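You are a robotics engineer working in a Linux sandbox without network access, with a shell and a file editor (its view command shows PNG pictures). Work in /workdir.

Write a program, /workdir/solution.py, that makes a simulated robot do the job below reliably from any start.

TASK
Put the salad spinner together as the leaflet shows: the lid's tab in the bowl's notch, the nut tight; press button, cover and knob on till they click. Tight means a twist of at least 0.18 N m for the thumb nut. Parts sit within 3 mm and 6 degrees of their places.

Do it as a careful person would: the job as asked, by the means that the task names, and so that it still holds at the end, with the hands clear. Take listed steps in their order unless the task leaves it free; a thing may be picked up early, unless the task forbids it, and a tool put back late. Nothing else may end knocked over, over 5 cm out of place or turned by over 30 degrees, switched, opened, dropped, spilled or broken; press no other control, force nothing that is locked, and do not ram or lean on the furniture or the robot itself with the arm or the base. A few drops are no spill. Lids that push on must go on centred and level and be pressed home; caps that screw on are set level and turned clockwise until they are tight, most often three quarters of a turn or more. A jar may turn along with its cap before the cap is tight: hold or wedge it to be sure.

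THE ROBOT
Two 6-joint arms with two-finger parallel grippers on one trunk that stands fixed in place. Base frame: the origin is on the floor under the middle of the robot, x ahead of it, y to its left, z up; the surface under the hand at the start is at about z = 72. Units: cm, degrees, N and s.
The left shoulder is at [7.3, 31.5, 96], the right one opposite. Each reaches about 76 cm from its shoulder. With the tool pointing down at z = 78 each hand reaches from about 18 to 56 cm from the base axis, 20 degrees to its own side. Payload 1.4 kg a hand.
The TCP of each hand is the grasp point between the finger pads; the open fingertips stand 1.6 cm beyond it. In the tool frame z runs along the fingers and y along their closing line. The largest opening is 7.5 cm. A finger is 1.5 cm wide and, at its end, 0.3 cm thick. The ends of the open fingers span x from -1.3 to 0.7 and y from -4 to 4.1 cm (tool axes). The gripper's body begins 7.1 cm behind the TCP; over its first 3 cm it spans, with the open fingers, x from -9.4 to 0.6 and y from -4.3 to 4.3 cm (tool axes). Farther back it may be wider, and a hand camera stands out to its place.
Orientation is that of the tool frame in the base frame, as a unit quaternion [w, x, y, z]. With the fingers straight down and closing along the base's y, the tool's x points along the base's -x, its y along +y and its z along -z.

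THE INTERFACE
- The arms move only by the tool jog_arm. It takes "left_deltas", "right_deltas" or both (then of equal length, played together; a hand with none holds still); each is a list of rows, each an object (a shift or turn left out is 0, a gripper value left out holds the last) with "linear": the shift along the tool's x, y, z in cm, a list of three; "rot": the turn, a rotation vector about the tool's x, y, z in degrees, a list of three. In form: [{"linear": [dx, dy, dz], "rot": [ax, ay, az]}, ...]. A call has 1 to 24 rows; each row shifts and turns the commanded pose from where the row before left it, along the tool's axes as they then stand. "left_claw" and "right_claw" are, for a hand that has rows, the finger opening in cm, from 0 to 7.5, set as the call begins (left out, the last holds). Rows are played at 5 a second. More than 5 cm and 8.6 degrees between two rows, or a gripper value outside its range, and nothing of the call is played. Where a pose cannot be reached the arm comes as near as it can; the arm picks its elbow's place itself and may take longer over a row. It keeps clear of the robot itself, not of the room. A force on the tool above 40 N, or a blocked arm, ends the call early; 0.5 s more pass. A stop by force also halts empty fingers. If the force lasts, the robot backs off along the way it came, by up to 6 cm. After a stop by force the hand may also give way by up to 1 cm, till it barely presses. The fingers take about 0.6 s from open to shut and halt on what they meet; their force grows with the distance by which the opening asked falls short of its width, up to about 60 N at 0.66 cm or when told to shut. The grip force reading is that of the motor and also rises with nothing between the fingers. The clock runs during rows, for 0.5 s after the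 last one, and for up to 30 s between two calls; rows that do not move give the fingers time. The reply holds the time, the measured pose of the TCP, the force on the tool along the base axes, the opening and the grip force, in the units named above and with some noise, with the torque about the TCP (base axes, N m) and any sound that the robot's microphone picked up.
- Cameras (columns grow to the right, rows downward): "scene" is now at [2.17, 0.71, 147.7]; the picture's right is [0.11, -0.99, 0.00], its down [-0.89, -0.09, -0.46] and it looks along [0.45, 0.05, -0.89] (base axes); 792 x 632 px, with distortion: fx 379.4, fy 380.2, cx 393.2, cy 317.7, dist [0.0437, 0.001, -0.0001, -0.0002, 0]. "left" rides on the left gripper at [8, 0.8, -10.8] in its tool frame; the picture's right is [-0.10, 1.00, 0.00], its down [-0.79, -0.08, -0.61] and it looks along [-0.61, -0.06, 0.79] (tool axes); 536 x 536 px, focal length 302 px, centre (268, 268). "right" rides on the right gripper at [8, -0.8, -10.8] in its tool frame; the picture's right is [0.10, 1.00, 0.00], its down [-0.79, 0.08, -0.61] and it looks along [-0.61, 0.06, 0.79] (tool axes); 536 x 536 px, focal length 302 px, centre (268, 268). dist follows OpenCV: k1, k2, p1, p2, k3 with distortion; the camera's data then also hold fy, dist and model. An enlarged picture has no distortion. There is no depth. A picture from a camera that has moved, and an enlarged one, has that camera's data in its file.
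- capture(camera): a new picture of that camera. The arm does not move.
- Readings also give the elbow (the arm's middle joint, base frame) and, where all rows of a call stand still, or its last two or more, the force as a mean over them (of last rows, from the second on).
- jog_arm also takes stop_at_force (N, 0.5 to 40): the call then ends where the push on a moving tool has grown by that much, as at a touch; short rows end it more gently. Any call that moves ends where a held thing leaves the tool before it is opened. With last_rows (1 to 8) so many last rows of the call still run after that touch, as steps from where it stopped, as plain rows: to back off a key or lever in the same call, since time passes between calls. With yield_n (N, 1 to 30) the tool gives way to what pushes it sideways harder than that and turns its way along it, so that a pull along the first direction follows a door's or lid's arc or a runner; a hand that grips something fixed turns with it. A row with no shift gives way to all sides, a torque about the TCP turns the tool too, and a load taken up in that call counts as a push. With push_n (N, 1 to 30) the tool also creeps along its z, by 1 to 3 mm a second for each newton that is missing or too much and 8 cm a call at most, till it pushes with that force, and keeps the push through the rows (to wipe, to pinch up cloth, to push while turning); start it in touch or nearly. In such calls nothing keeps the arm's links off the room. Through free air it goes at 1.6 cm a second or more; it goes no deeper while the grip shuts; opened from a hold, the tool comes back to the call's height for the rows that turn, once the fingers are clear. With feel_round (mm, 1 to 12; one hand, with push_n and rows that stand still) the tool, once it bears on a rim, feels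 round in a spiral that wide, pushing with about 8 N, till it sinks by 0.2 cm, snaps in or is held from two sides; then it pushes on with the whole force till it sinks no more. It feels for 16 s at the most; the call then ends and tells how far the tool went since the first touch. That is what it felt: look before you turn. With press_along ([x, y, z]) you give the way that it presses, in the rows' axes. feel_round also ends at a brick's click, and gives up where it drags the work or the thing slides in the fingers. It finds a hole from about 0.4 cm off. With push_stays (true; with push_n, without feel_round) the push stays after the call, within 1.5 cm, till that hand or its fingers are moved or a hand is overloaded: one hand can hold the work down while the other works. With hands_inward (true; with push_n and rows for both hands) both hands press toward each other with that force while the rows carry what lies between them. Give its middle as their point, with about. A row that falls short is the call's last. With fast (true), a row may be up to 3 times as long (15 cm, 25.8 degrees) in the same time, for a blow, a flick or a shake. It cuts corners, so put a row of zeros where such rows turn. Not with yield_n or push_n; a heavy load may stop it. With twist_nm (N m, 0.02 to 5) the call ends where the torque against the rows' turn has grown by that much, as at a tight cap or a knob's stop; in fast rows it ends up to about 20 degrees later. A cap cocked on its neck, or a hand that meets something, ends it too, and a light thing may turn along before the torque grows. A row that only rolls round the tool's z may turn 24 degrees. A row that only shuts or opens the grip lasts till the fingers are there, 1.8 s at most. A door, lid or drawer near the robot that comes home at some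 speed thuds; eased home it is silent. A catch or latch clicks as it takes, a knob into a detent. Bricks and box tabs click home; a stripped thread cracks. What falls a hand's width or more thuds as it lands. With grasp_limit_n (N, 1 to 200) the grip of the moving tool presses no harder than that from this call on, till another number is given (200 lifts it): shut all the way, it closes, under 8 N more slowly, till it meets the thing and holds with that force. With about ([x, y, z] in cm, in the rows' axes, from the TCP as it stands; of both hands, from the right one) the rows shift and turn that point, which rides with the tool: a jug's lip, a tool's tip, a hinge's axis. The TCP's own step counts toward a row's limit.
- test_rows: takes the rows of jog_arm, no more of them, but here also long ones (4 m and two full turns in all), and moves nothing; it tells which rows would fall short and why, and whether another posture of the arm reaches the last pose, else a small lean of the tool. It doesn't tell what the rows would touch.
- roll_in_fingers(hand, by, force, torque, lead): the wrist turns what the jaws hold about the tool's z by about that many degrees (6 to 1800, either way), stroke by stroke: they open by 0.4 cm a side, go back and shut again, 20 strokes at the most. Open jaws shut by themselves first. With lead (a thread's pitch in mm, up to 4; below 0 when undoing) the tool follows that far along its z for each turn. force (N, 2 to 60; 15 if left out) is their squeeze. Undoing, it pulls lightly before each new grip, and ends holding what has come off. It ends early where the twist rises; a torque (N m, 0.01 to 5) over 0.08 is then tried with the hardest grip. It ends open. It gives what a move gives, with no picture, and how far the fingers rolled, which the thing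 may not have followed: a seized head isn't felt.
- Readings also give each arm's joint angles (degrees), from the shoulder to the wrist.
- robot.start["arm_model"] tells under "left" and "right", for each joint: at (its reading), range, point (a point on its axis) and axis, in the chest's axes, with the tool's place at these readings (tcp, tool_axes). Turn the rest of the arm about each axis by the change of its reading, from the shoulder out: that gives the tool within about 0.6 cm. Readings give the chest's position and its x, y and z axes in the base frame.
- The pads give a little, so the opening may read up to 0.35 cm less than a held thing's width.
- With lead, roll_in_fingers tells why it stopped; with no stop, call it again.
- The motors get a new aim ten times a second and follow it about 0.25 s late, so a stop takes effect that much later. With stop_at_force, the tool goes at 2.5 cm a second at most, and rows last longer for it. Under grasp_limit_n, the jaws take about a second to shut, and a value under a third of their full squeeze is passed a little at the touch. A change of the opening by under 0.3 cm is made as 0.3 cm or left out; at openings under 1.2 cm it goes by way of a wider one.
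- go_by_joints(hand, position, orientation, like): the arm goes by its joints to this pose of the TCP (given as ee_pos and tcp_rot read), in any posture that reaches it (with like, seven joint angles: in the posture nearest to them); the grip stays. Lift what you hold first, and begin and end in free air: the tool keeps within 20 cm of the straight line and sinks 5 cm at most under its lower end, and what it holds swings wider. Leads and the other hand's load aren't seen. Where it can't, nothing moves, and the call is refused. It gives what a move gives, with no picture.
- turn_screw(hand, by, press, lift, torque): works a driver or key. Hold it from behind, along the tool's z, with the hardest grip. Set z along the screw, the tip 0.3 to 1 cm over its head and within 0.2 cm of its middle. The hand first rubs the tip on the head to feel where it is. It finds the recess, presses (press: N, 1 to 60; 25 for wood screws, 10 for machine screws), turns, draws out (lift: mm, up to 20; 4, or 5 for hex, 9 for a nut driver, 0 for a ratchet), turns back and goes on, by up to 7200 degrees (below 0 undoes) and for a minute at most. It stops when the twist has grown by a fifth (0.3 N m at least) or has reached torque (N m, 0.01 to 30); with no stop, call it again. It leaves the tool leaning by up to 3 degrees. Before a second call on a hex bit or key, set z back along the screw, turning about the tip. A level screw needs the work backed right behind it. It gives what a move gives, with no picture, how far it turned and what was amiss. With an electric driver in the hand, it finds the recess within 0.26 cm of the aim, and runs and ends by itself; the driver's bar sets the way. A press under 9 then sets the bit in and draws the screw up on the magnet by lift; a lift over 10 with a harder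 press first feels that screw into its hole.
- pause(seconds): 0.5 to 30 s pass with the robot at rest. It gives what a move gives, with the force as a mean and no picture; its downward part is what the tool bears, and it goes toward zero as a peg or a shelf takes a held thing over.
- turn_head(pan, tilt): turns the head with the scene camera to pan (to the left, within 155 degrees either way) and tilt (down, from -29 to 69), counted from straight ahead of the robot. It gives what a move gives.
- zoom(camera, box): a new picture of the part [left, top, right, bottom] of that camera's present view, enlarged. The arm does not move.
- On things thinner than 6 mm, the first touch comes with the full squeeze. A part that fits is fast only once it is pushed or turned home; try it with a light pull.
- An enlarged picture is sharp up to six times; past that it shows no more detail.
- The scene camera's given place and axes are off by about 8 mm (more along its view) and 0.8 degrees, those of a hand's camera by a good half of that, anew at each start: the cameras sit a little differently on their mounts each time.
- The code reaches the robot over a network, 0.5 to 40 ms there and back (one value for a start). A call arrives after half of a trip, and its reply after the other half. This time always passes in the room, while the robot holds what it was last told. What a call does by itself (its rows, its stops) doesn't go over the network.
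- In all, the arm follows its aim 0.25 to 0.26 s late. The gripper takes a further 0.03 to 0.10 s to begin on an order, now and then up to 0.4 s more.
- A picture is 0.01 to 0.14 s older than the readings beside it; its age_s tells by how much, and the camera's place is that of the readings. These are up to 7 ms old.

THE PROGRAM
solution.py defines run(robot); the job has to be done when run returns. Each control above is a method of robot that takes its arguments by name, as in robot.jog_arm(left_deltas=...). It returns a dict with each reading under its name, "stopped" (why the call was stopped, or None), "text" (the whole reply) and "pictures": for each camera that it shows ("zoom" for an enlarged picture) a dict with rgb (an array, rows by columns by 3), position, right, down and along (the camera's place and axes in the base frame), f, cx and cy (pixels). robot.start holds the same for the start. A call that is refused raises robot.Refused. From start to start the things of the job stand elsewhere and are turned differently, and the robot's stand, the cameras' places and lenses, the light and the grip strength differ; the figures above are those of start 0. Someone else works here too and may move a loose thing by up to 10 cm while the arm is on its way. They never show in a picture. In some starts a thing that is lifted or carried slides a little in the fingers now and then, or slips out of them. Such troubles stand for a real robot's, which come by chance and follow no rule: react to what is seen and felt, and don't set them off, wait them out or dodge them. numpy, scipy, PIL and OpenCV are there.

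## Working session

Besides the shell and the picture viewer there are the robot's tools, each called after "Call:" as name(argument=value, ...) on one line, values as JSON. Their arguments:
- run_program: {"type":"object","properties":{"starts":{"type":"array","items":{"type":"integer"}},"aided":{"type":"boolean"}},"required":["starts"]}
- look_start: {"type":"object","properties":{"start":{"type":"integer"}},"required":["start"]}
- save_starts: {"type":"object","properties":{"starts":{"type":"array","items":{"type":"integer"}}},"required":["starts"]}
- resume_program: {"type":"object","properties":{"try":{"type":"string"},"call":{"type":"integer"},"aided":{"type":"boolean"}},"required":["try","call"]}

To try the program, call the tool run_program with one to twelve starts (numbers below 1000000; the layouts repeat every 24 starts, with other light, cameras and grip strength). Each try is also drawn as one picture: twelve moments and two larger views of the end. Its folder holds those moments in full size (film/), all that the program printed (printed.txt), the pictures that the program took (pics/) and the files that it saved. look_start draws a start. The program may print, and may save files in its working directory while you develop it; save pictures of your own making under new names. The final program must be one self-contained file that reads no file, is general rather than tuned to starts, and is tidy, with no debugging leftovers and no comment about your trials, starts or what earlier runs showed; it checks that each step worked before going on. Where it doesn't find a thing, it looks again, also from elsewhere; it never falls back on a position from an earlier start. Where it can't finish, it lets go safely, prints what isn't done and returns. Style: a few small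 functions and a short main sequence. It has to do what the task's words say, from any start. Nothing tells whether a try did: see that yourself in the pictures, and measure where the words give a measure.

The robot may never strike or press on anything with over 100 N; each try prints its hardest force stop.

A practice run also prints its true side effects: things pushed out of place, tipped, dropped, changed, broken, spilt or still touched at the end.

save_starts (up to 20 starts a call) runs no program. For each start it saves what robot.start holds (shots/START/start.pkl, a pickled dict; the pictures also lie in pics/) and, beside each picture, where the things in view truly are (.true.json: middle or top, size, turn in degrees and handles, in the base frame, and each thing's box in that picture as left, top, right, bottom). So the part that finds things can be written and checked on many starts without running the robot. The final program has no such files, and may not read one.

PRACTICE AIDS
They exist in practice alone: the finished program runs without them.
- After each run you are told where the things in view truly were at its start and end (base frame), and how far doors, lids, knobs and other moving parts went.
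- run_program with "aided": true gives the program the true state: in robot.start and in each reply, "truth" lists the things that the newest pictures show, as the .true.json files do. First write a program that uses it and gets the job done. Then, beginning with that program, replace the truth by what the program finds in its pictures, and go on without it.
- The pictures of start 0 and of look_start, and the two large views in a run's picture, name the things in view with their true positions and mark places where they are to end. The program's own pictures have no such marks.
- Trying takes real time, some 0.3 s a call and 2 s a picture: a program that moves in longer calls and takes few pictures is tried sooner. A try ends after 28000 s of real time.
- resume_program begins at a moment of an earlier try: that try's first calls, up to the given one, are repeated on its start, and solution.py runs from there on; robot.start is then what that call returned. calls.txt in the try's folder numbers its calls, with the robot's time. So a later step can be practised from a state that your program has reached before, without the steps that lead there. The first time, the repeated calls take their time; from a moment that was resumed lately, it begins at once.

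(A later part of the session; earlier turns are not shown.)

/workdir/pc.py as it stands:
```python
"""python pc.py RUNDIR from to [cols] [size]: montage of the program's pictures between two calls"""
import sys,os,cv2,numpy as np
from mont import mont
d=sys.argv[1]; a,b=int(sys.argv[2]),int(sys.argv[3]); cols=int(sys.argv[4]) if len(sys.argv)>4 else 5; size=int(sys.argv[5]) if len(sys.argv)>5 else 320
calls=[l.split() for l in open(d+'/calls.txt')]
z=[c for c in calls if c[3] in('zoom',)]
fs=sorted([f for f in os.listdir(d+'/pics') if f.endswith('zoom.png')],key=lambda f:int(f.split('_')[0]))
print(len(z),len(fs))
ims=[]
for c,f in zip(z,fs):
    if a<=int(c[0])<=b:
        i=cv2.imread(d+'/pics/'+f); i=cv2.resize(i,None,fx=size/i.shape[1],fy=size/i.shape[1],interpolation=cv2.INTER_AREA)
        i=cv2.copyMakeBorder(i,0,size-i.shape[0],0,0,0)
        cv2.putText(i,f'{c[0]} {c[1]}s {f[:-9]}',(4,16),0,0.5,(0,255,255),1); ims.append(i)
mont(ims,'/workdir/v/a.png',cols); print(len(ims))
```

```bash
cd /workdir && cat src/arm.py
```

```text
# ---------------------------------------------------------------- cameras and arms

class Mishap(Exception):
    """A step went wrong and may be tried again."""


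class Failure(Exception):
    """The job cannot go on."""


class Camera:
    def __init__(self, robot, name, picture):
        self.robot, self.name = robot, name
        self.f, self.centre = picture['f'], np.array([picture['cx'], picture['cy']])
        self.size = np.array(picture['rgb'].shape[1::-1])

    def look(self, place, points, margin):
        """The view from this pose, enlarged on the points with a margin in cm."""
        points = np.reshape(apply(inv(place), points), (-1, 3))
        depth = np.maximum(points[:, 2:], 3)
        uv, pad = points[:, :2] / depth * self.f + self.centre, margin * self.f / depth
        low, high = np.clip((uv - pad).min(0), 0, self.size), np.clip((uv + pad).max(0), 0, self.size)
        half = self.size * np.clip(((high - low) / self.size).max(), 1 / 6, 0.99) / 2
        middle = np.clip((low + high) / 2, half, self.size - half)
        box = [int(round(v)) for v in np.r_[middle - half, middle + half]]
        return View(self.robot.zoom(camera=self.name, box=box)['pictures']['zoom'], place)


class Head:
    """The scene camera, turned to the table once and for all. Its frame, made level, is the world's."""

    def __init__(self, robot):
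        robot.turn_head(pan=0, tilt=57)
        picture = robot.capture(camera='scene')['pictures']['scene']
        self.camera, self.pose = Camera(robot, 'scene', picture), camera_pose(picture)

    def look(self, points, margin):
        return self.camera.look(self.pose, points, margin)


class Arm:
    """One arm. It learns how its joints' readings are off, and by how much friction leaves them behind their aims.

    offsets, shim: the lasting and the local correction of its readings; lens: its camera's pose in the tool frame;
    load, held: the part in its fingers, and that part's pose in the tool frame."""
    JERK = np.array([0.25, 0.15, 0.3, 0.15, 0.12, 0.12])
    DOUBT = np.diag(np.square([1.5, 1.0, 1.5, 3.0, 2.5, 2.0, 1.5, 1.5, 0.6]))
    STIFFNESS = np.array([80.0, 80.0, 80.0, 10.0, 10.0, 10.0])
    SUBSETS = [np.array([(k >> j) & 1 for j in range(6)], bool) for k in range(1, 64)]

    def __init__(self, robot, side):
        self.robot, self.side, self.name = robot, side, side + ' arm'
        self.camera = Camera(robot, side, robot.start['pictures'][side])
        self.offsets, self.doubt, self.shim, self.learnt = np.zeros(9), self.DOUBT, np.eye(4), np.zeros((2, 6))
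        self.move, self.load, self.held, self.clarity, self.clicked = None, None, None, 0.0, False
        self.shut = self.parked = False
        self.read(robot.start)
        self.aim = self.pose
        self.lens = inv(self.pose) @ camera_pose(robot.start['pictures'][side])

    # ------------------------------------------------------------ where it is

    def place(self, q):
        return self.shim @ pose(self.offsets[6:]) @ forward(self.side, q + self.offsets[:6])

    def joints(self, T):
        return inverse(self.side, pose(-self.offsets[6:]) @ inv(self.shim) @ T) - self.offsets[:6]

    def within(self, T, elbow):
        """The pose, drawn in toward the shoulder till the elbow is bent this far."""
        inward = unit(np.r_[[6, 30 * SIDE[self.side]] - T[:2, 3], 0])
        poses = np.array([pose(way * inward) @ T for way in np.arange(0, 20, 0.5)])
        return poses[np.argmax(self.joints(poses)[:, 2] >= elbow)]

    def radial(self):
        """Turns the arm's axes (outward, sideways, up) into those of the base."""
        return rot([0, 0, self.q[0]])

    def jacobian(self, point=(0, 0, 0), q=None):
        """Shift of a tool point, and turn, per degree of each joint, in the arm's axes."""
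        q = self.q if q is None else q
        slopes = np.array([twist(self.place(q), self.place(q + 0.1 * e), point) * 10 for e in np.eye(6)])
        return (slopes.reshape(6, 2, 3) @ rot([0, 0, q[0]])).reshape(6, 6).T

    def error(self, target, point=(0, 0, 0)):
        """The way to the target for a tool point, in the arm's axes."""
        return (twist(self.pose, target, point).reshape(2, 3) @ self.radial()).ravel()

    def read(self, reply):
        """The joint angles are rounded; the reading of the tool's position refines them."""
        a, s = reply[self.side + '_joint angles'], SIDE[self.side]
        q = np.array([-s * a[0], a[1], a[3] - 90, a[4] - 90, s * (a[5] - 90), s * a[6]])
        p = forward(self.side, q)[:3, 3]
        J = np.array([forward(self.side, q + 0.1 * e)[:3, 3] - p for e in np.eye(6)]).T * 10
        self.q = q + J.T @ np.linalg.solve(J @ J.T + 0.1 * np.eye(3), reply[self.side + '_ee_pos'] - p)
        self.pose = self.place(self.q)
        self.opening, self.torque = reply[self.side + '_grip_width'], reply[self.side + '_moment'][2]
        self.clicked |= 'snap' in reply.get('heard', '')

    def learn(self, seen, known):
        """Correct the offsets from a thing of known pose as the hand camera shows it, but for its turn."""
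        relative = inv(self.pose) @ seen
        self.unpin()
        seen = self.pose @ relative
        J = np.c_[np.kron(np.eye(2), self.radial()) @ self.jacobian(relative[:3, 3]), np.eye(6)[:, :3]][:5]
        error = np.r_[known[:3, 3] - seen[:3, 3], np.degrees(np.cross(seen[:3, 2], known[:3, 2]))[:2]]
        self.doubt = self.doubt + np.diag(np.square([0.15] * 6 + [0.05] * 3))
        gain = self.doubt @ J.T @ np.linalg.inv(J @ self.doubt @ J.T + np.diag(np.square([0.1, 0.1, 0.1, 0.2, 0.2])))
        self.offsets += gain @ error
        self.doubt -= gain @ J @ self.doubt
        self.pose = self.place(self.q)
        self.pin(self.pose @ relative, known @ turn(z=yaw_of(inv(known) @ self.pose @ relative)))
        dbg('   learn', self.side, 'error', error, 'offsets', self.offsets)

    def pin(self, seen, known):
        """Shift the arm's idea of its pose so that, hereabouts, what it sees agrees with what is known."""
        self.shim = known @ inv(seen) @ self.shim
        self.pose = self.place(self.q)

    def unpin(self):
        self.pin(self.shim, np.eye(4))

    def look(self, points, margin):
        return self.camera.look(self.pose @ self.lens, points, margin)

    def blocker(self, margin=0.08):
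        return Hand(self.opening, margin), self.pose

    # ------------------------------------------------------------ orders to the motors

    def finish(self, reply):
        self.read(reply)
        self.parked = False
        dbg_reply(self, reply)
        if reply['stopped']:
            self.aim = forward(self.side, self.q)
            raise Mishap('the %s %s' % (self.name, reply['stopped']))

    def send(self, q):
        """Aim the joints at these angles in one hop."""
        q, s = np.clip(q, LOW, HIGH), SIDE[self.side]
        T = forward(self.side, q)
        quaternion = np.roll(Rotation.from_matrix(T[:3, :3]).as_quat(), 1)
        posture = np.array([-s * q[0], q[1], 0, q[2] + 90, q[3] + 90, s * q[4] + 90, s * q[5]])
        try:
            reply = self.robot.go_by_joints(hand=self.side, position=T[:3, 3].tolist(),
                                            orientation=quaternion.tolist(), like=posture.tolist())
        except self.robot.Refused:
            dbg('   REFUSED', q)
            return self.play([q])
        self.aim = T
        self.finish(reply)

    def play(self, aims, **stops):
        """Pass smoothly through the joint aims."""
        rows = []
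        for q in aims:
            T = forward(self.side, q)
            step = inv(self.aim) @ T
            shift, spin = step[:3, 3], rotvec(step)
            n = int(max(np.linalg.norm(shift) / 4.5, np.linalg.norm(spin) / 8)) + 1
            for k in range(n):
                rows.append({'linear': (rot(-spin * k / n) @ shift / n).tolist(), 'rot': (spin / n).tolist()})
            self.aim = T
        for k in range(0, len(rows), 24):
            self.finish(self.robot.jog_arm(**{self.side + '_deltas': rows[k:k + 24]}, **stops))

    def grip(self, opening, force=40):
        rows = [{'linear': [0, 0, 0]}] * (4 if opening else 7)
        orders = {self.side + '_deltas': rows, self.side + '_claw': float(min(opening, 7.5))}
        self.shut = not opening
        self.finish(self.robot.jog_arm(grasp_limit_n=force, **orders))

    # ------------------------------------------------------------ moving against friction

    def lags(self, q=None):
        """How far rising and falling joints stay behind their aims."""
        shoulder = max((self.q if q is None else q)[1], 0)
        return self.learnt + [[0.3, 0.55 + 0.02 * shoulder, 0.85, 1.1, 0.9, 0.8],
                              [-0.3, -0.95 - 0.027 * shoulder, -1.15, -1.15, -0.9, -0.8]]

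    def lead(self, motion, q=None):
        """The lag to expect in joints that move by this much; a joint at rest is aimed at mid-play."""
        rising, falling = self.lags(q)
        return (rising + falling) / 2 + np.clip(motion / 0.03, -1, 1) * (rising - falling) / 2

    def note_lag(self, aim, motion, went):
        """Learn from where the joints came to rest: one that did not stir needs more."""
        stuck = went * np.sign(motion) < 0.04
        for way, known, learnt in zip((1, -1), self.lags(), self.learnt):
            excess = aim - self.q - known
            change = np.where(stuck, way * np.clip(way * excess + 0.06, 0.06, 0.3), np.clip(0.5 * excess, -0.6, 0.6))
            learnt += change * (way * motion > 0.02)
        self.learnt = np.clip(self.learnt, -1.5, 1.5)

    def relax(self):
        self.send(self.q + self.lead(np.zeros(6)))

    def step(self, motion, free=True):
        """Move the joints by a little. Their lag is learnt only in free air."""
        before, aim = self.q, self.q + motion + self.lead(motion)
        self.send(aim)
        if free:
            self.note_lag(aim, motion, self.q - before)
        dbg('      step', motion, 'went', self.q - before, 'lag', aim - self.q, level=2)

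    def nudge(self, target, tolerance, point=(0, 0, 0), free=True):
        """One step toward the target by the steadiest joints that will do. Gives whether any was worth while."""
        error, J = self.error(target, point) / tolerance, self.jacobian(point) / np.reshape(tolerance, (6, 1))
        choices = []
        for use in self.SUBSETS:
            motion = np.zeros(6)
            motion[use] = np.linalg.solve(J[:, use].T @ J[:, use] + 0.02 * np.eye(use.sum()), J[:, use].T @ error)
            if not use[2] or self.q[2] + motion[2] > min(self.q[2], -58):
                choices.append((np.sum((J @ motion - error) ** 2) + np.sum((J * self.JERK * use) ** 2), motion))
        cost, motion = min(choices, key=first)
        if cost < error @ error - 0.3:
            self.step(motion, free)
        return cost < error @ error - 0.3

    def settle(self, target, tolerance, point=(0, 0, 0), tries=6):
        """Bring a tool point within the tolerance (arm's axes) of the target."""
        for _ in range(tries):
            if np.any(np.abs(self.error(target, point)) > tolerance):
                self.nudge(target, tolerance, point)

    def slide(self, target, point=(0, 0, 0), free=True):
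        """To the target along a straight line, piece by piece."""
        start, way = self.pose, twist(self.pose, target, point)
        n = int(np.linalg.norm(way[:3]) / 1.5) + 1
        for k in range(1, n + 1):
            self.nudge(nudged(start, way * k / n, apply(start, point)), (0.1, 0.1, 0.2, 1.5, 1.5, 1.5), point, free)

    def touch_down(self, target):
        """Straight down toward the target, till something bears the load."""
        reach = 0.6
        while reach < 1.3 and self.pose[2, 3] > target[2, 3]:
            height = self.pose[2, 3]
            self.nudge(rise(height - reach - target[2, 3]) @ target, (0.2, 0.2, 0.1, 2, 2, 2), free=False)
            reach = 0.6 if height - self.pose[2, 3] > 0.25 else reach + 0.4

    def lifted(self, q, point, height, outward=0.0):
        """The joint angles that raise a tool point by the shoulder and the wrist's pitch alone."""
        goal = apply(self.place(q), point) + rot([0, 0, q[0]]) @ [outward, 0, height]
        for _ in range(3):
            way = (goal - apply(self.place(q), point)) @ rot([0, 0, q[0]])
            q = q + np.eye(6)[:, [1, 3]] @ np.linalg.solve(self.jacobian(point, q)[np.ix_([0, 2], [1, 3])], way[[0, 2]])
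        return q

    def peck(self, gap, depth, point):
        """Down by the shoulder alone, whose arc is sure. If held up past the gap, sweep outward."""
        start, aim = apply(self.pose, point)[2], self.q + self.lead(np.eye(6)[1])
        rising, falling = self.lags()
        aim[1] += 0.5 * gap
        for _ in range(7):
            aim[1] += 0.3
            self.send(aim)
            sunk = start - apply(self.pose, point)[2]
            dbg('      peck', sunk, 'lag', aim - self.q, level=2)
            if sunk > depth:
                break
            if sunk > gap - 0.15 and aim[1] - self.q[1] > rising[1] + 0.45:
                aim[3] = min(aim[3], self.q[3] + falling[3]) - 0.25

    def loosen(self, spread):
        self.relax()
        self.grip(self.opening + spread)
        self.held = self.load = None

    def let_go(self, spread):
        """Open the fingers by this much and draw them off upward."""
        self.loosen(spread)
        self.slide(rise(2.5) @ self.pose, free=False)

    def bearing(self, q, force, point, motion=None):
        """The aim so far past these joint angles that a tool point bears down with the force."""
        torques = -self.jacobian(point, q)[2] * np.degrees(0.01) * force
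        lead = self.lead(torques * [0, 1, 1, 1, 0, 0] if motion is None else motion, q)
        return q + lead + np.degrees(torques / self.STIFFNESS)

    def screw(self, path, torque, helper):
        """Follow the path, bearing down lightly: smoothly till the twist grows, then step by step up to the torque.

        A stop slackens both arms, so the helping one gets its aim anew. Gives whether the torque was reached."""
        aims = [self.bearing(q, 6, TIP, motion / 10) for q, motion in zip(path, np.gradient(path, axis=0))]
        self.send(aims[0])
        try:
            self.play(aims[1:], twist_nm=0.15)
        except Mishap:
            helper.send(inverse(helper.side, helper.aim))
            for aim in aims[np.abs(path - self.q)[:, 5].argmin():]:
                self.send(aim)
                dbg('     turn', self.q[5], self.opening, 'M', self.torque)
                if self.torque > torque:
                    break
        return self.torque > torque

    def arc(self, centre):
        """The joint angles that take the leaning right hand clockwise about its fingertips, in small even steps."""
        path = self.joints(np.array([hand_pose(centre, a, 45) @ pose(-TIP) for a in np.arange(90, -12, -0.5)]))
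        path = path[((path > STEADY + 10) & (path < HIGH - 10)).all(1)]
        if len(path) < 40:
            raise Mishap('it is out of reach')
        length = np.cumsum(np.abs(np.diff(path, axis=0, prepend=path[:1]) / [4, 4, 2.4, 4, 4, 4]).max(1))
        return path[np.unique(length.astype(int), return_index=True)[1]]

    def go(self, *targets):
        """Through the poses in turn, by joint steps of some 3 cm."""
        q, aims, motion = self.q, [], np.zeros(6)
        short = twist(self.place(np.clip(self.joints(targets[-1]), LOW, HIGH)), targets[-1])
        if np.linalg.norm(short[:3]) > 4 or np.linalg.norm(short[3:]) > 20:
            raise Mishap('the %s cannot reach there' % self.name)
        for T in targets:
            goal = np.clip(self.joints(T), LOW, HIGH)
            way = twist(self.place(q), self.place(goal))
            length = max(np.linalg.norm(way[:3]), np.linalg.norm(way[3:]) / 2.2)
            if length > 0.05:
                n, motion = int(length / 3) + 2, goal - q
                shares = (1 - np.cos(np.arange(1, n + 1) * np.pi / n)) / 4 + np.arange(1, n + 1) / n / 2
                aims += [q + motion * share + self.lead(motion, q + motion * share) for share in shares]
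                q = goal
        if aims:
            self.play(aims[:-1])
            self.send(aims[-1])
            self.learnt = self.learnt * 0.5
            motion = motion * (np.abs(motion) > 1.5)
            self.note_lag(aims[-1], motion, motion)
```

View /workdir/v/a.png

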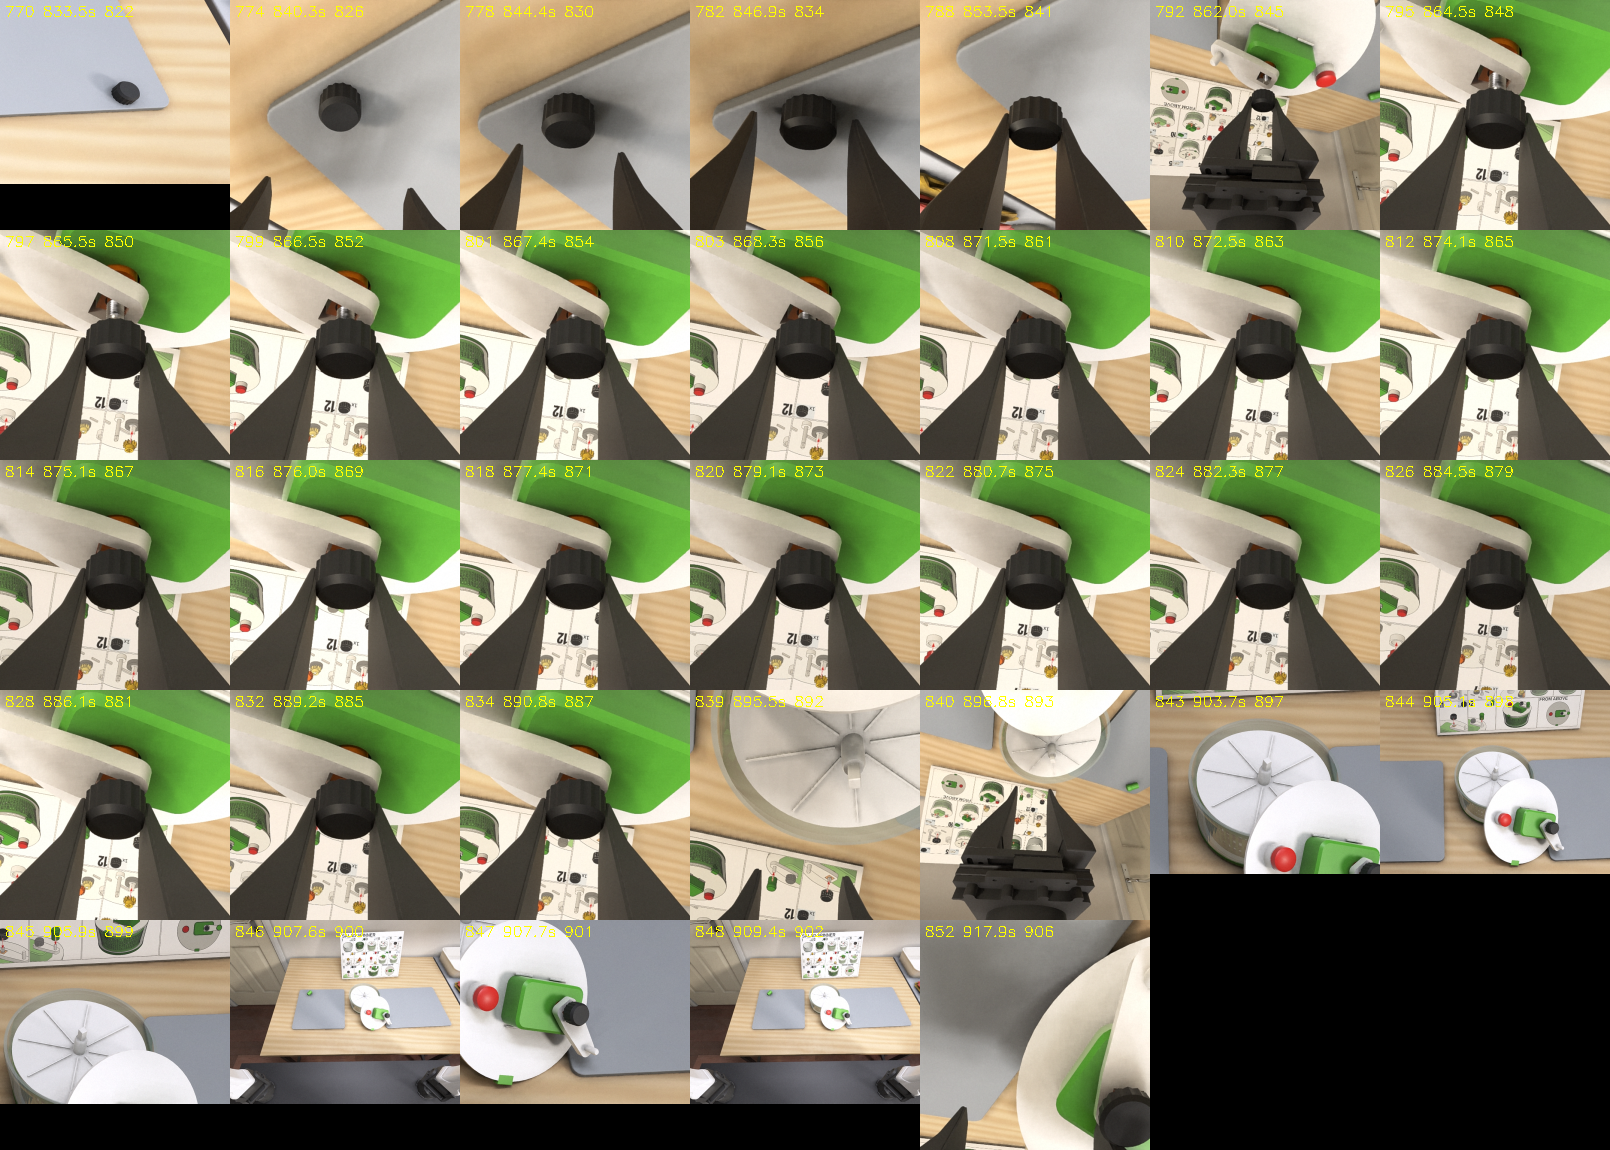

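```bash
cd /workdir && python pc.py runs/080_start249 335 402 7 230 && cp v/a.png v/b.png && python pc.py runs/080_start251 135 260 8 200; cat src/parts.py | sed -n 1,141p
```

```text
158 158
42
121 121
30


TABLE, BOARD, THREAD = 72.0, 72.8, 0.6
# Windows of hue, saturation and brightness (as a multiple of the picture's median).
COLOURS = {'white': ((-99, 199), (-1, 55), (1.12, 9)), 'black': ((-99, 199), (-1, 100), (0, 0.58)),
           'green': ((35, 68), (100, 999), (0.3, 9)), 'yellow': ((17.5, 30), (165, 999), (0.4, 9)),
           'orange': ((7, 16.5), (172, 999), (0.5, 9)), 'red': ((-8, 6), (140, 999), (0.4, 9))}
SPOKES = {'drive plate': 8, 'small gear': 12, 'large gear': 24}
# Turns after which a part looks nearly, but not quite, the same.
TWINS = {'drive plate': (0, 45), 'lid': (0, -8, 8), 'small gear': (0, 30, 60), 'large gear': range(0, 90, 15),
         'cover': (0, 180)}
# Tilts from which the squat parts right themselves when let go.
SWAY = {'bush': 36, 'small gear': 38, 'large gear': 42, 'crank': 70, 'nut': 36}
# The thickness of the hollow parts.
WALLS = {'bowl': 0.5, 'basket': 0.5}
ROUND = range(0, 360, 15)


def grips_of(name, holds):
    """The tool poses, in a part's frame, in which it can be held; their widths; and what each costs."""
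    grips = []
    for rank, (points, headings, width) in enumerate(holds):
        # Fingers that lean far would catch the small gear's teeth before its short hub.
        leans = range(-30, 31, 5) if name == 'small gear' and width < 2 else range(-180, 180, 5)
        for point, heading in zip(np.broadcast_to(points, (len(headings), 3)), headings):
            for lean in leans:
                depth = np.interp(abs(lean), (45, 65, 115, 135), (0, 0.55, 0.55, 0.1))
                grips.append((hand_pose(point, heading, lean) @ pose(depth * UP - TIP), width, 0.6 * rank))
    if name == 'knob':
        grips += [(pose(SHAPES[name].middle) @ turn(z=spin) @ turn(x=side) @ hand_pose(UP, 0, 0), 3.3, 0.6)
                  for spin in range(0, 360, 10) for side in (90, -90)]
    return [np.array(column) for column in zip(*grips)]


class Part:
    """What is known of a part.

    blob: core radius, outer radius and height of its patch of colour;
    period: the turn that leaves it unchanged (0 if it is round);
    leaning, lying: the tilts at which it may be found on an edge or on its side;
    holds: (point where the fingertips may cross it, headings of the hand, width), best first;
    mate, seat: the part that carries it, and its origin in that part's frame;
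    gates: heights over the seat where it must be centred, and how well;
    drop: how far over the seat it may be let go; play: how far it may be turned and still go on."""

    def __init__(self, name, colour=None, blob=None, period=0, leaning=(), lying=(), holds=(), mate=None, seat=None,
                 gates=(), drop=0.1, play=0):
        self.name, self.shape, self.colour, self.blob = name, SHAPES[name], colour, blob
        self.period, self.leaning, self.lying, self.grips = period, leaning, lying, grips_of(name, holds)
        self.mate, self.seat, self.gates, self.drop, self.play = mate, seat, gates, drop, play
        self.big = self.shape.radius > 6
        # Enlarged too much, the nut's flutes would not match its round model.
        self.margin = 3 if name == 'nut' else 0
        self.pose, self.letdowns, self.placed, self.fast, self.tight = None, [], False, False, False

    def points(self):
        return apply(self.pose, self.shape.points)

    def middle(self):
        return apply(self.pose, self.shape.middle)

    def attitudes(self):
        """The ways it may be turned as it lies about."""
        spins = np.arange(3) * 120 / SPOKES[self.name] if self.name in SPOKES else np.arange(0, self.period or 1, 15)
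        flat = [turn(y=angle) @ turn(z=spin) for angle in ([0] if self.big else [0, 180]) for spin in spins]
        leaning = [turn(z=a) @ turn(y=angle) @ turn(z=spin - a) for angle in self.leaning
                   for a in range(0, 360, 60 if angle < 25 else 30) for spin in spins]
        step, rolls = (30, spins) if self.period < 360 else (10, (0, 90, 180, 270))
        lying = [turn(z=a) @ turn(y=angle) @ turn(z=roll) for angle in self.lying
                 for a in range(0, 360, step) for roll in rolls]
        return flat + leaning + lying

    def refuted(self, T):
        """Whether a pose like this has twice come to nothing."""
        return sum(np.linalg.norm((P - T)[:3, 3]) < 3 and P[:3, 2] @ T[:3, 2] > 0.8 for P in self.letdowns) > 1

    def odds(self, T):
        """Parts mostly stand upright."""
        if self.refuted(T):
            return 0.6
        if tilt(T) < 4 or self.name == 'knob':
            return 1.0
        return 0.85 if self.name == 'crank' and tilt(T) > 40 else 0.96

    def twin(self, T, like):
        """Of the poses that look the same as T, the one nearest to another."""
        spin = -yaw_of(inv(like) @ T)
        return T @ turn(z=self.period * round(spin / self.period) if self.period else spin)

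    def shun(self, grip):
        """Make grips turned like this one, which went wrong, a worse choice."""
        grips, _, ranks = self.grips
        ranks += 0.7 * ((grips[:, :3, :3] * grip[:3, :3]).sum((1, 2)) > 2.85)

    def shun_width(self, width):
        """Make the hold of this width a worse choice: a board's edge, say, may keep the fingers from it."""
        _, widths, ranks = self.grips
        ranks += 0.8 * (widths == width)
        ranks -= ranks.min()


def make_parts():
    """The parts in the leaflet's order."""
    rim = [[apply(turn(z=a), (0, y, z)) for a in ROUND for y in (8.22, -8.22)] for z in (6.45, 6.7)]
    parts = [
        Part('bowl'),
        Part('basket', 'green', (7.0, 15.0, 4.0),
             holds=[(points, np.repeat(ROUND, 2), 0.46) for points in rim],
             mate='bowl', seat=(0, 0, 0.9), gates=[(9.0, 0.5), (1.9, 0.15)], drop=1.3),
        Part('drive plate', 'white', (7.0, 13.0, 1.7), period=90,
             holds=[((0, 0, 1.0), ROUND, 1.54), ((0, 0, 1.7), ROUND, 1.54), ((0, 0, 2.9), ROUND, 0.8)],
             mate='bowl', seat=(0, 0, 8.72), gates=[(2.3, 0.25), (0.8, 0.12)], drop=0.2, play=1),
        Part('lid', 'white', (8.0, 14.0, 1.8), period=360,
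             holds=[((*AXLE, 2.0), ROUND, 0.76), ((*AXLE, 3.2), ROUND, 0.76), ((*BOSS, 0.5), ROUND, 3.0)],
             mate='bowl', seat=(0, 0, 10.29), gates=[(3.0, 0.25), (0.7, 0.1)], drop=0.03, play=1),
        Part('bush', 'black', (1.7, 3.5, 1.2), leaning=(20, 40), lying=(90,),
             holds=[((0, 0, 0.7), ROUND, 3.2), ((0, 0, 0.95), ROUND, 3.2)],
             mate='lid', seat=(0, 0, -0.6), gates=[(3.05, 0.12), (1.65, 0.1), (0.62, 0.06)], drop=0.3),
        Part('small gear', 'yellow', (1.3, 3.0, 1.2), period=90, leaning=(20, 38), lying=(113, 90, 70),
             holds=[((0, 0, 0.42), ROUND, 2.6), ((0, 0, 0.6), ROUND, 2.6), ((0, 0, 1.15), ROUND, 1.76)],
             mate='drive plate', seat=(0, 0, 2.45), gates=[(1.55, 0.04)], drop=0.3, play=10),
        Part('large gear', 'orange', (2.5, 5.0, 1.5), period=90, leaning=(17,), lying=(120,),
             holds=[((0, 0, 1.4), ROUND, 2.04), ((0, 0, 1.9), ROUND, 2.04), ((0, 0, 0.45), ROUND, 4.85)],
             mate='lid', seat=(*AXLE, 0.85), gates=[(4.63, 0.06), (1.1, 0.1)], drop=0.2, play=3),
        Part('button', 'red', (1.6, 3.5, 1.6), leaning=(30, 100), lying=(73,),
             holds=[((0, 0, 1.85), ROUND, 2.8)],
             mate='lid', seat=(*BOSS, 0.02), gates=[(1.38, 0.1)], drop=0.3),
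        Part('cover', 'green', (4.0, 8.0, 2.5), period=360, leaning=(9,), lying=(90,),
             holds=[((0, 0, 1.5), (0, 180), 5.8), ((0, 0, 2.1), (0, 180), 5.8)],
             mate='lid', seat=(AXLE[0] - 1.41, 0, 0), gates=[(5.5, 0.4), (2.6, 0.2), (1.75, 0.1), (0.6, 0.06)],
             drop=0.05, play=0.3),
        Part('crank', 'white', (2.2, 6.0, 1.2), period=360, leaning=(18,), lying=(90, 163),
             holds=[((*PIN, 1.2), ROUND, 0.8), ((*PIN, 1.5), ROUND, 0.8), ((0.6, 0, 0.45), (0, 180), 2.8)],
             mate='large gear', seat=(0, 0, 2.6), gates=[(2.05, 0.15), (0.9, 0.04)], drop=0.05, play=6),
        Part('nut', 'black', (1.5, 3.5, 1.2), leaning=(18, 35), lying=(90,),
             holds=[((0, 0, 0.45), ROUND, 2.6), ((0, 0, 0.7), ROUND, 2.6)],
             mate='lid', seat=(*AXLE, 4.37 + THREAD), gates=[(0.4, 0.06)], drop=0.05),
        Part('knob', 'green', (1.6, 3.8, 1.7), leaning=(60, 110), lying=(86,),
             holds=[((0, 0, 1.2), ROUND, 2.4), ((0, 0, 1.8), ROUND, 2.4)],
             mate='crank', seat=(*PIN, 0.9), gates=[(1.7, 0.08)], drop=0.6)]
    return {part.name: part for part in parts}
```

View /workdir/v/b.png

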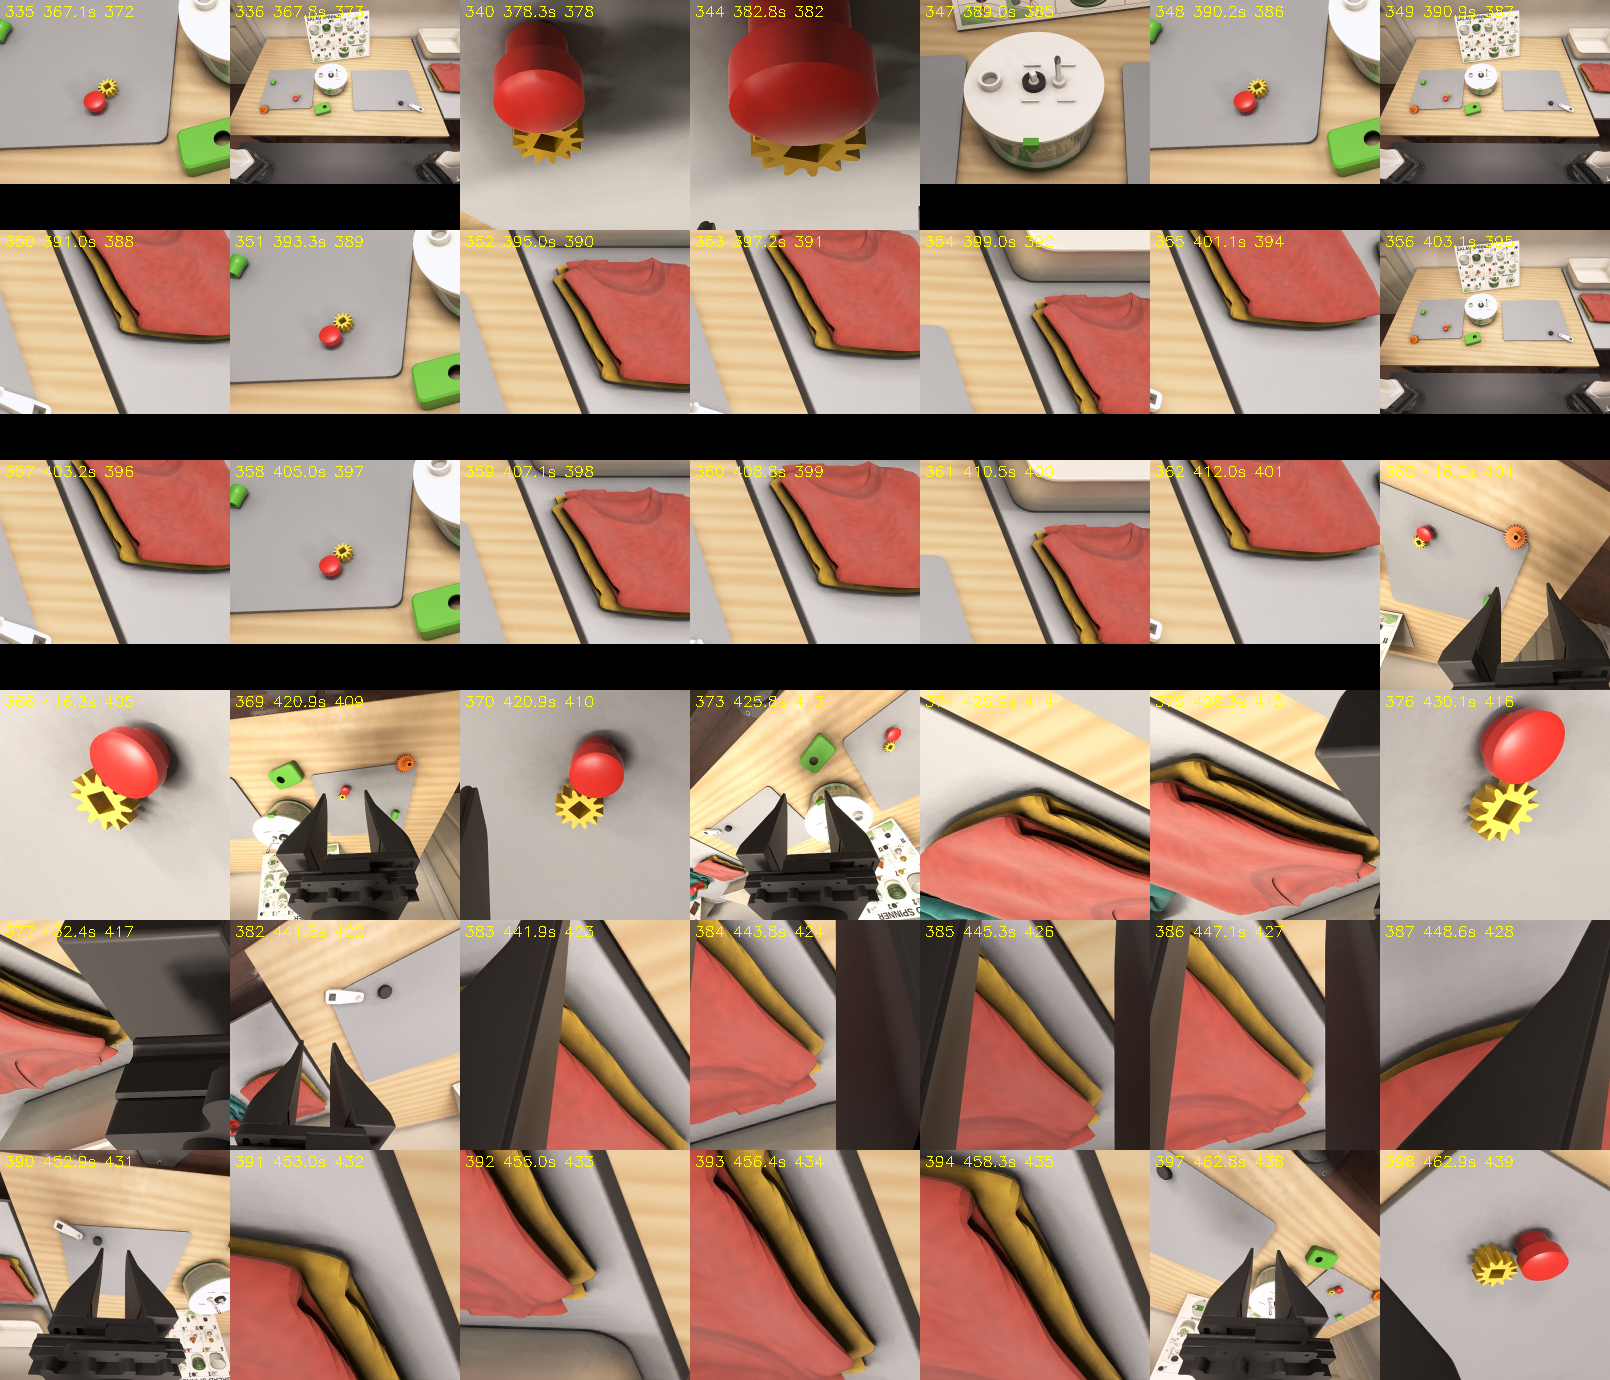

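View /workdir/v/a.png

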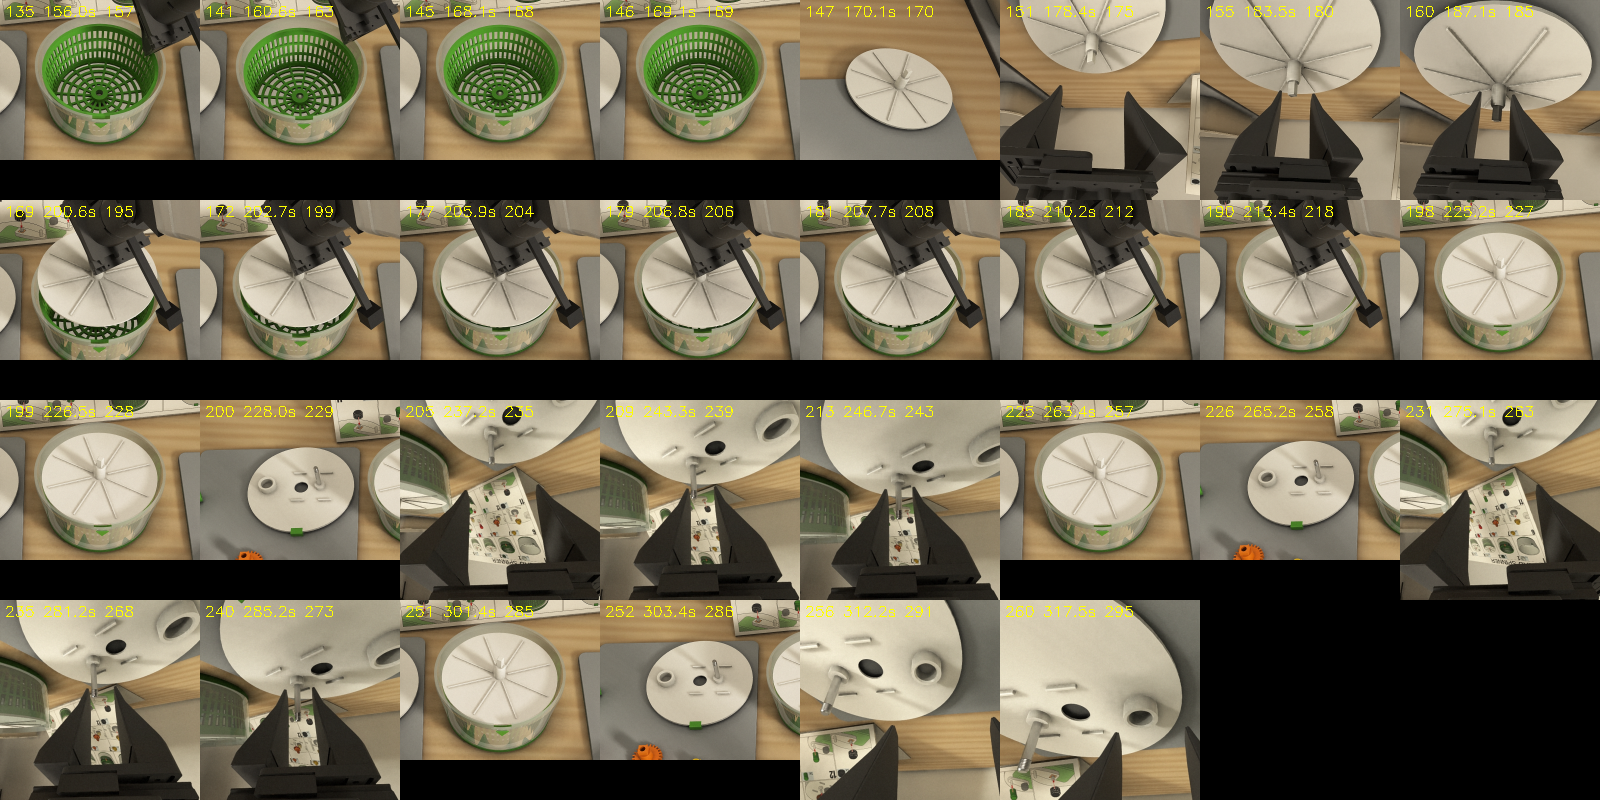

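```bash
cd /workdir && python pc.py runs/080_start251 205 434 9 190; cat src/plan.py; sed -n 200,226p runs/080_start251/calls.txt | tr '\n' ';'
```

```text
121 121
46


# ---------------------------------------------------------------- choosing how to take a part

def solids(things):
    """Each loft of the (shape, pose, wall) things as a box with round corners; with a wall, as a tube."""
    frames, sizes = [], []
    for shape, T, wall in things:
        for points in (piece.reshape(-1, 3) for piece in shape.lofts):
            middle, half = (points.max(0) + points.min(0)) / 2, np.ptp(points, axis=0) / 2
            corner = (half[:2].sum() - np.abs(points - middle)[:, :2].sum(1).max()) / (2 - np.sqrt(2))
            frames.append(inv(T @ pose(middle)))
            sizes.append([*half, min(corner, *half[:2]), wall or 99])
    return np.array(frames), np.array(sizes)


@functools.cache
def hand_points(opening):
    """Points on the hand, its wrist's motor and its camera's line of sight, each with the room it needs."""
    shares = np.r_[0:2:0.2, 2:3.01:0.125]
    rings = np.array([np.interp(shares, range(4), column) for column in FINGER.reshape(4, -1).T]).T.reshape(-1, 4, 3)
    one = np.concatenate([np.linspace(rings[:, a], rings[:, b], 4) for a, b in ((0, 1), (3, 2))]).reshape(-1, 3)
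    one = np.c_[one + [0, opening / 2, 0], 0.1 + 0.1 * np.maximum(-one[:, 2], 0)]
    body = [[x, y, z, 1.5] for x in (-9.4, -6, -2.7, 0.6) for y in (-4.3, -1.5, 1.5, 4.3) for z in (-7.5, -11, -15)]
    camera = [[8.5, 0, -11.4, 3.1], [4, 0, -10.5, 2.0], *([8 * s, 0, -10.8 * s, 0.2] for s in (0.35, 0.5, 0.65, 0.8))]
    wrist = [[x - 4.4, y, -16.6, 4.0] for x, y in circle(6.3, 12)[3:10]]
    return np.concatenate([one, one * [1, -1, 1, 1], body, camera, wrist])


def room(T, hand, obstacles, floor):
    """How far the hand, in this pose, stays clear of the obstacles and of the floor."""
    points, need = apply(T, hand[:, :3]), hand[:, 3]
    frames, sizes = obstacles
    near = np.linalg.norm(frames[:, :3] @ T[:, 3], axis=1) < np.linalg.norm(sizes[:, :3], axis=1) + 24
    frames, sizes = frames[near], sizes[near, None]
    d = np.abs(points @ frames[:, :3, :3].transpose(0, 2, 1) + frames[:, None, :3, 3]) - sizes[..., :3]
    flat = d[..., :2] + sizes[..., 3:4]
    side = np.linalg.norm(np.maximum(flat, 0), axis=2) + np.minimum(flat.max(2), 0) - sizes[..., 3]
    side = np.maximum(side, -side - sizes[..., 4])
    distance = np.hypot(np.maximum(side, 0), np.maximum(d[..., 2], 0)) + np.minimum(np.maximum(side, d[..., 2]), 0)
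    ground = points[:, 2] - np.where(need > 1.4, BOARD, floor)
    return (np.minimum(distance.min(0, initial=99), ground) - need).min()


def awkwardness(arm, T):
    """What it costs to hold the tool in these poses; endless near the joints' limits."""
    q, slope = arm.joints(T), T[..., 2, 2]
    cost = (q[..., 4] / 45) ** 2 + (q[..., 5] / 65) ** 2 + (np.maximum(-30 - q[..., 2], 0) / 9) ** 2
    cost = cost + 9 * np.maximum(0.8 + slope, 0) ** 2
    return np.where(((q > LOW + 6) & (q < HIGH - 6)).all(-1) & (slope < -0.3), cost, np.inf)


def screening(T, eye, point):
    """What it costs that the wrist, in these tool poses, stands between the eye and the point."""
    wrist = T[..., :3, :3] @ [-4.4, 0, -14] + T[..., :3, 3]
    return (np.maximum(15 - np.linalg.norm(np.cross(wrist - eye, unit(point - eye)), axis=-1), 0) / 5) ** 2


def cheapest(costs, limit):
    """The indices of the costs under the limit, cheapest first."""
    under = np.nonzero(costs < limit)
    return np.transpose(under)[np.argsort(costs[under])]


def free_spots(view, part, others):
    """For either side and the middle, a place near the robot where the table looks bare and even."""
    spots, reach = [], part.shape.radius + 1.5
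    disc = np.concatenate([np.c_[circle(r, 30), np.zeros(30)] for r in np.linspace(0.3, reach, 8)])
    for wish in ((35, 25), (35, 0), (35, -25)):
        places = np.mgrid[-5:13:1.5, -13:13.1:1.5, :1].reshape(3, -1).T + [*wish, BOARD]
        colours = np.log(view.sample(view.project(places[:, None] + disc)[0]) + 10)
        colours -= 0.7 * colours.mean(2, keepdims=True)
        uneven = np.linalg.norm(colours - np.median(colours, axis=1, keepdims=True), axis=2).max(1)
        gaps = [np.linalg.norm((places - other.middle())[:, :2], axis=1) - other.shape.radius for other in others]
        costs = 30 * np.maximum(uneven - 0.1, 0) + np.linalg.norm(places[:, :2] - wish, axis=1) / 8
        costs += np.maximum(reach + 5 - np.min(gaps, axis=0), 0) / 2
        spots.append((costs.min(), places[costs.argmin()]))
    return [spot for cost, spot in spots if cost < max(3, min(spots, key=first)[0] + 0.5)]


class Move:
    """A way to take a part from its start to a goal: to its seat if it goes home, else to a spot on the table."""

    def __init__(self, cost, arm, grip, width, start, goal, home):
        self.cost, self.arm, self.grip, self.width = cost, arm, grip, width
        self.start, self.goal, self.home = start, goal, home

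    def gripping(self):
        return max(self.width - 0.6, 0.1) < self.arm.opening < self.width + 0.6


class Planner:
    """Chooses the least awkward way to move a part, with room for the hand at both ends."""

    def __init__(self, arms, part, seats, obstacles, eye):
        self.arms, self.part, self.seats, self.obstacles = arms, part, np.array(seats), obstacles
        self.grips, self.widths, self.ranks = part.grips
        self.around, self.known = solids(obstacles), {}
        hands = self.seats[:, None] @ self.grips
        self.seating = 1.6 * self.holding(hands)
        if part.name == 'basket':
            self.seating += screening(hands, eye, apply(seats[0], part.shape.middle))
        if not part.big and part.name != 'cover':
            # The hand camera of a hand that leans far sees the lid too much from the side.
            self.seating += (np.maximum(139 - tilt(hands), 0) / 7) ** 2
        self.plenty = 7 + min(self.seating.min(), 20)

    def holding(self, poses):
        return np.array([awkwardness(arm, poses) for arm in self.arms])

    def squeeze(self, T, opening, things, floor):
        """What it costs that the hand has little room; it may brush a thing only as a last resort."""
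        gap = room(T, hand_points(min(opening, 7.5)), things, floor)
        return np.inf if gap < -0.4 else 8 - 20 * gap if gap < 0 else 3 * max(0.15 - gap, 0)

    def taking(self, start):
        """The squeeze, by grip, of taking the part from this pose."""
        things = solids(self.obstacles + [(self.part.shape, start, None)] * (self.part.name != 'basket'))
        on_edge = min(abs(tilt(start) - flat) for flat in (0, 180, *self.part.lying)) > 4
        floor = min(apply(start, self.part.shape.points)[:, 2].min() + 0.6 * on_edge, BOARD + 2)
        return lambda k: self.squeeze(start @ self.grips[k], self.widths[k] + 1.4, things, floor)

    def leaving(self, a, k):
        """The cost of the best seat for this arm and grip, and that seat."""
        best = np.inf, None
        for s, in cheapest(self.seating[a, :, k], self.seating[a, :, k].min() + 1):
            T = rise(self.part.drop) @ self.seats[s] @ self.grips[k]
            key = (np.round(T, 2) + 0.0).tobytes(), self.widths[k]
            if key not in self.known and self.part.name != 'basket':
                self.known[key] = self.squeeze(T, self.widths[k] + 0.7, self.around, TABLE)
            best = min(best, (self.seating[a, s, k] + self.known.get(key, 0), self.seats[s]), key=first)
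        return best

    def direct(self, start, limit=np.inf):
        """The best move from the start to a seat, or None if it would cost more than the limit."""
        costs, taking, best = self.holding(start @ self.grips) + self.ranks, self.taking(start), None
        bounds = costs + self.seating.min(1)
        for a, k in cheapest(bounds, limit):
            if bounds[a, k] >= limit:
                break
            cost, seat = self.leaving(a, k)
            if cost + costs[a, k] < limit and (cost := cost + costs[a, k] + taking(k)) < limit:
                limit, best = cost, Move(cost, self.arms[a], self.grips[k], self.widths[k], start, seat, True)
        return best

    def toppling(self, start, turns):
        """The tilts at which the part, let go so turned, comes to rest, and what that costs."""
        part, tilts = self.part, tilt(turns)
        rests = np.where((tilts < 45) | (part.name == 'crank'), 0, part.lying[0])
        slack = abs(tilts - np.where(rests, np.maximum(rests, 85), 0))
        costs = np.minimum((slack / 14) ** 2, 0.5 + slack / 12)
        costs[slack >= np.where(rests, 21, SWAY.get(part.name, 21))] = np.inf
        # A part is laid on its side only on its way to standing upright.
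        costs[self.upright(start) & (rests > 0)] = np.inf
        return rests, costs

    def upright(self, T):
        return tilt(T) < (100 if self.part.name == 'cover' else 45)

    def remaining(self, start, goal, rest, spot, limit):
        """What is left to do once the part, let go in the goal's pose, has settled at this tilt."""
        settled = pose(R=rot(unit(np.cross(UP, goal[:3, 2])) * (rest - tilt(goal)))) @ goal
        later = self.direct(resting(self.part, settled, *spot, BOARD), min(limit, self.plenty))
        # With no way home from there, upright is best, and next to it lying with the top toward the robot.
        return later.cost if later else self.plenty + rest / 60 * (2 + goal[0, 2]) + 6 * self.upright(start)

    def detour(self, start, spots, limit):
        """The best move to one of the spots, counting what is left to do from there."""
        part, taking, best, seen = self.part, self.taking(start), None, set()
        costs = self.holding(start @ self.grips) + self.ranks
        for k in np.nonzero(costs.min(0) < limit)[0]:
            costs[:, k] += taking(k)
        usable = np.nonzero(costs.min(0) < limit)[0]
        hands = np.array([hand_pose(spot + 2 * UP, heading, lean)
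                          for spot in spots for heading in ROUND for lean in range(-50, 51, 10)])
        turns = hands[:, None, :3, :3] @ self.grips[usable, :3, :3].transpose(0, 2, 1)
        rests, toppling = self.toppling(start, turns)
        bounds = costs[:, None, usable] + self.holding(hands)[..., None] + 1.5 + toppling
        ahead = np.where(rests[..., None], turns[..., 2], turns[..., 0])
        headings = np.degrees(np.arctan2(ahead[..., 1], ahead[..., 0]))
        kinds = np.round(headings % np.where(rests, 360, part.period or 1) / 20)
        for a, h, u in cheapest(bounds, limit):
            spot, k = hands[h, :2, 3], usable[u]
            kind = *spot, rests[h, u], kinds[h, u]
            if bounds[a, h, u] >= limit or kind in seen:
                continue
            goal = resting(part, pose(R=turns[h, u]), *spot, BOARD)
            cost = bounds[a, h, u] + self.squeeze(goal @ self.grips[k], self.widths[k] + 1.2, self.around, BOARD)
            if cost < limit:
                seen.add(kind)
                cost += self.remaining(start, goal, rests[h, u], spot, limit - cost)
            if cost < limit:
                limit, best = cost, Move(cost, self.arms[a], self.grips[k], self.widths[k], start, goal, False)
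        return best
200 228.0 s zoom;201 230.3 s jog_arm;202 235.6 s jog_arm;203 236.4 s jog_arm;204 237.2 s go_by_joints;205 237.2 s zoom;206 241.5 s jog_arm;207 242.5 s jog_arm;208 243.3 s go_by_joints;209 243.3 s zoom;210 245.1 s go_by_joints;211 245.9 s go_by_joints;212 246.6 s go_by_joints;213 246.7 s zoom;214 248.3 s go_by_joints;215 249.1 s go_by_joints;216 249.9 s go_by_joints;217 252.4 s jog_arm;218 253.2 s go_by_joints;219 254.7 s jog_arm;220 255.5 s go_by_joints;221 256.2 s go_by_joints;222 261.6 s jog_arm;223 262.6 s jog_arm;224 263.3 s go_by_joints;225 263.4 s zoom;226 265.2 s zoom;
```

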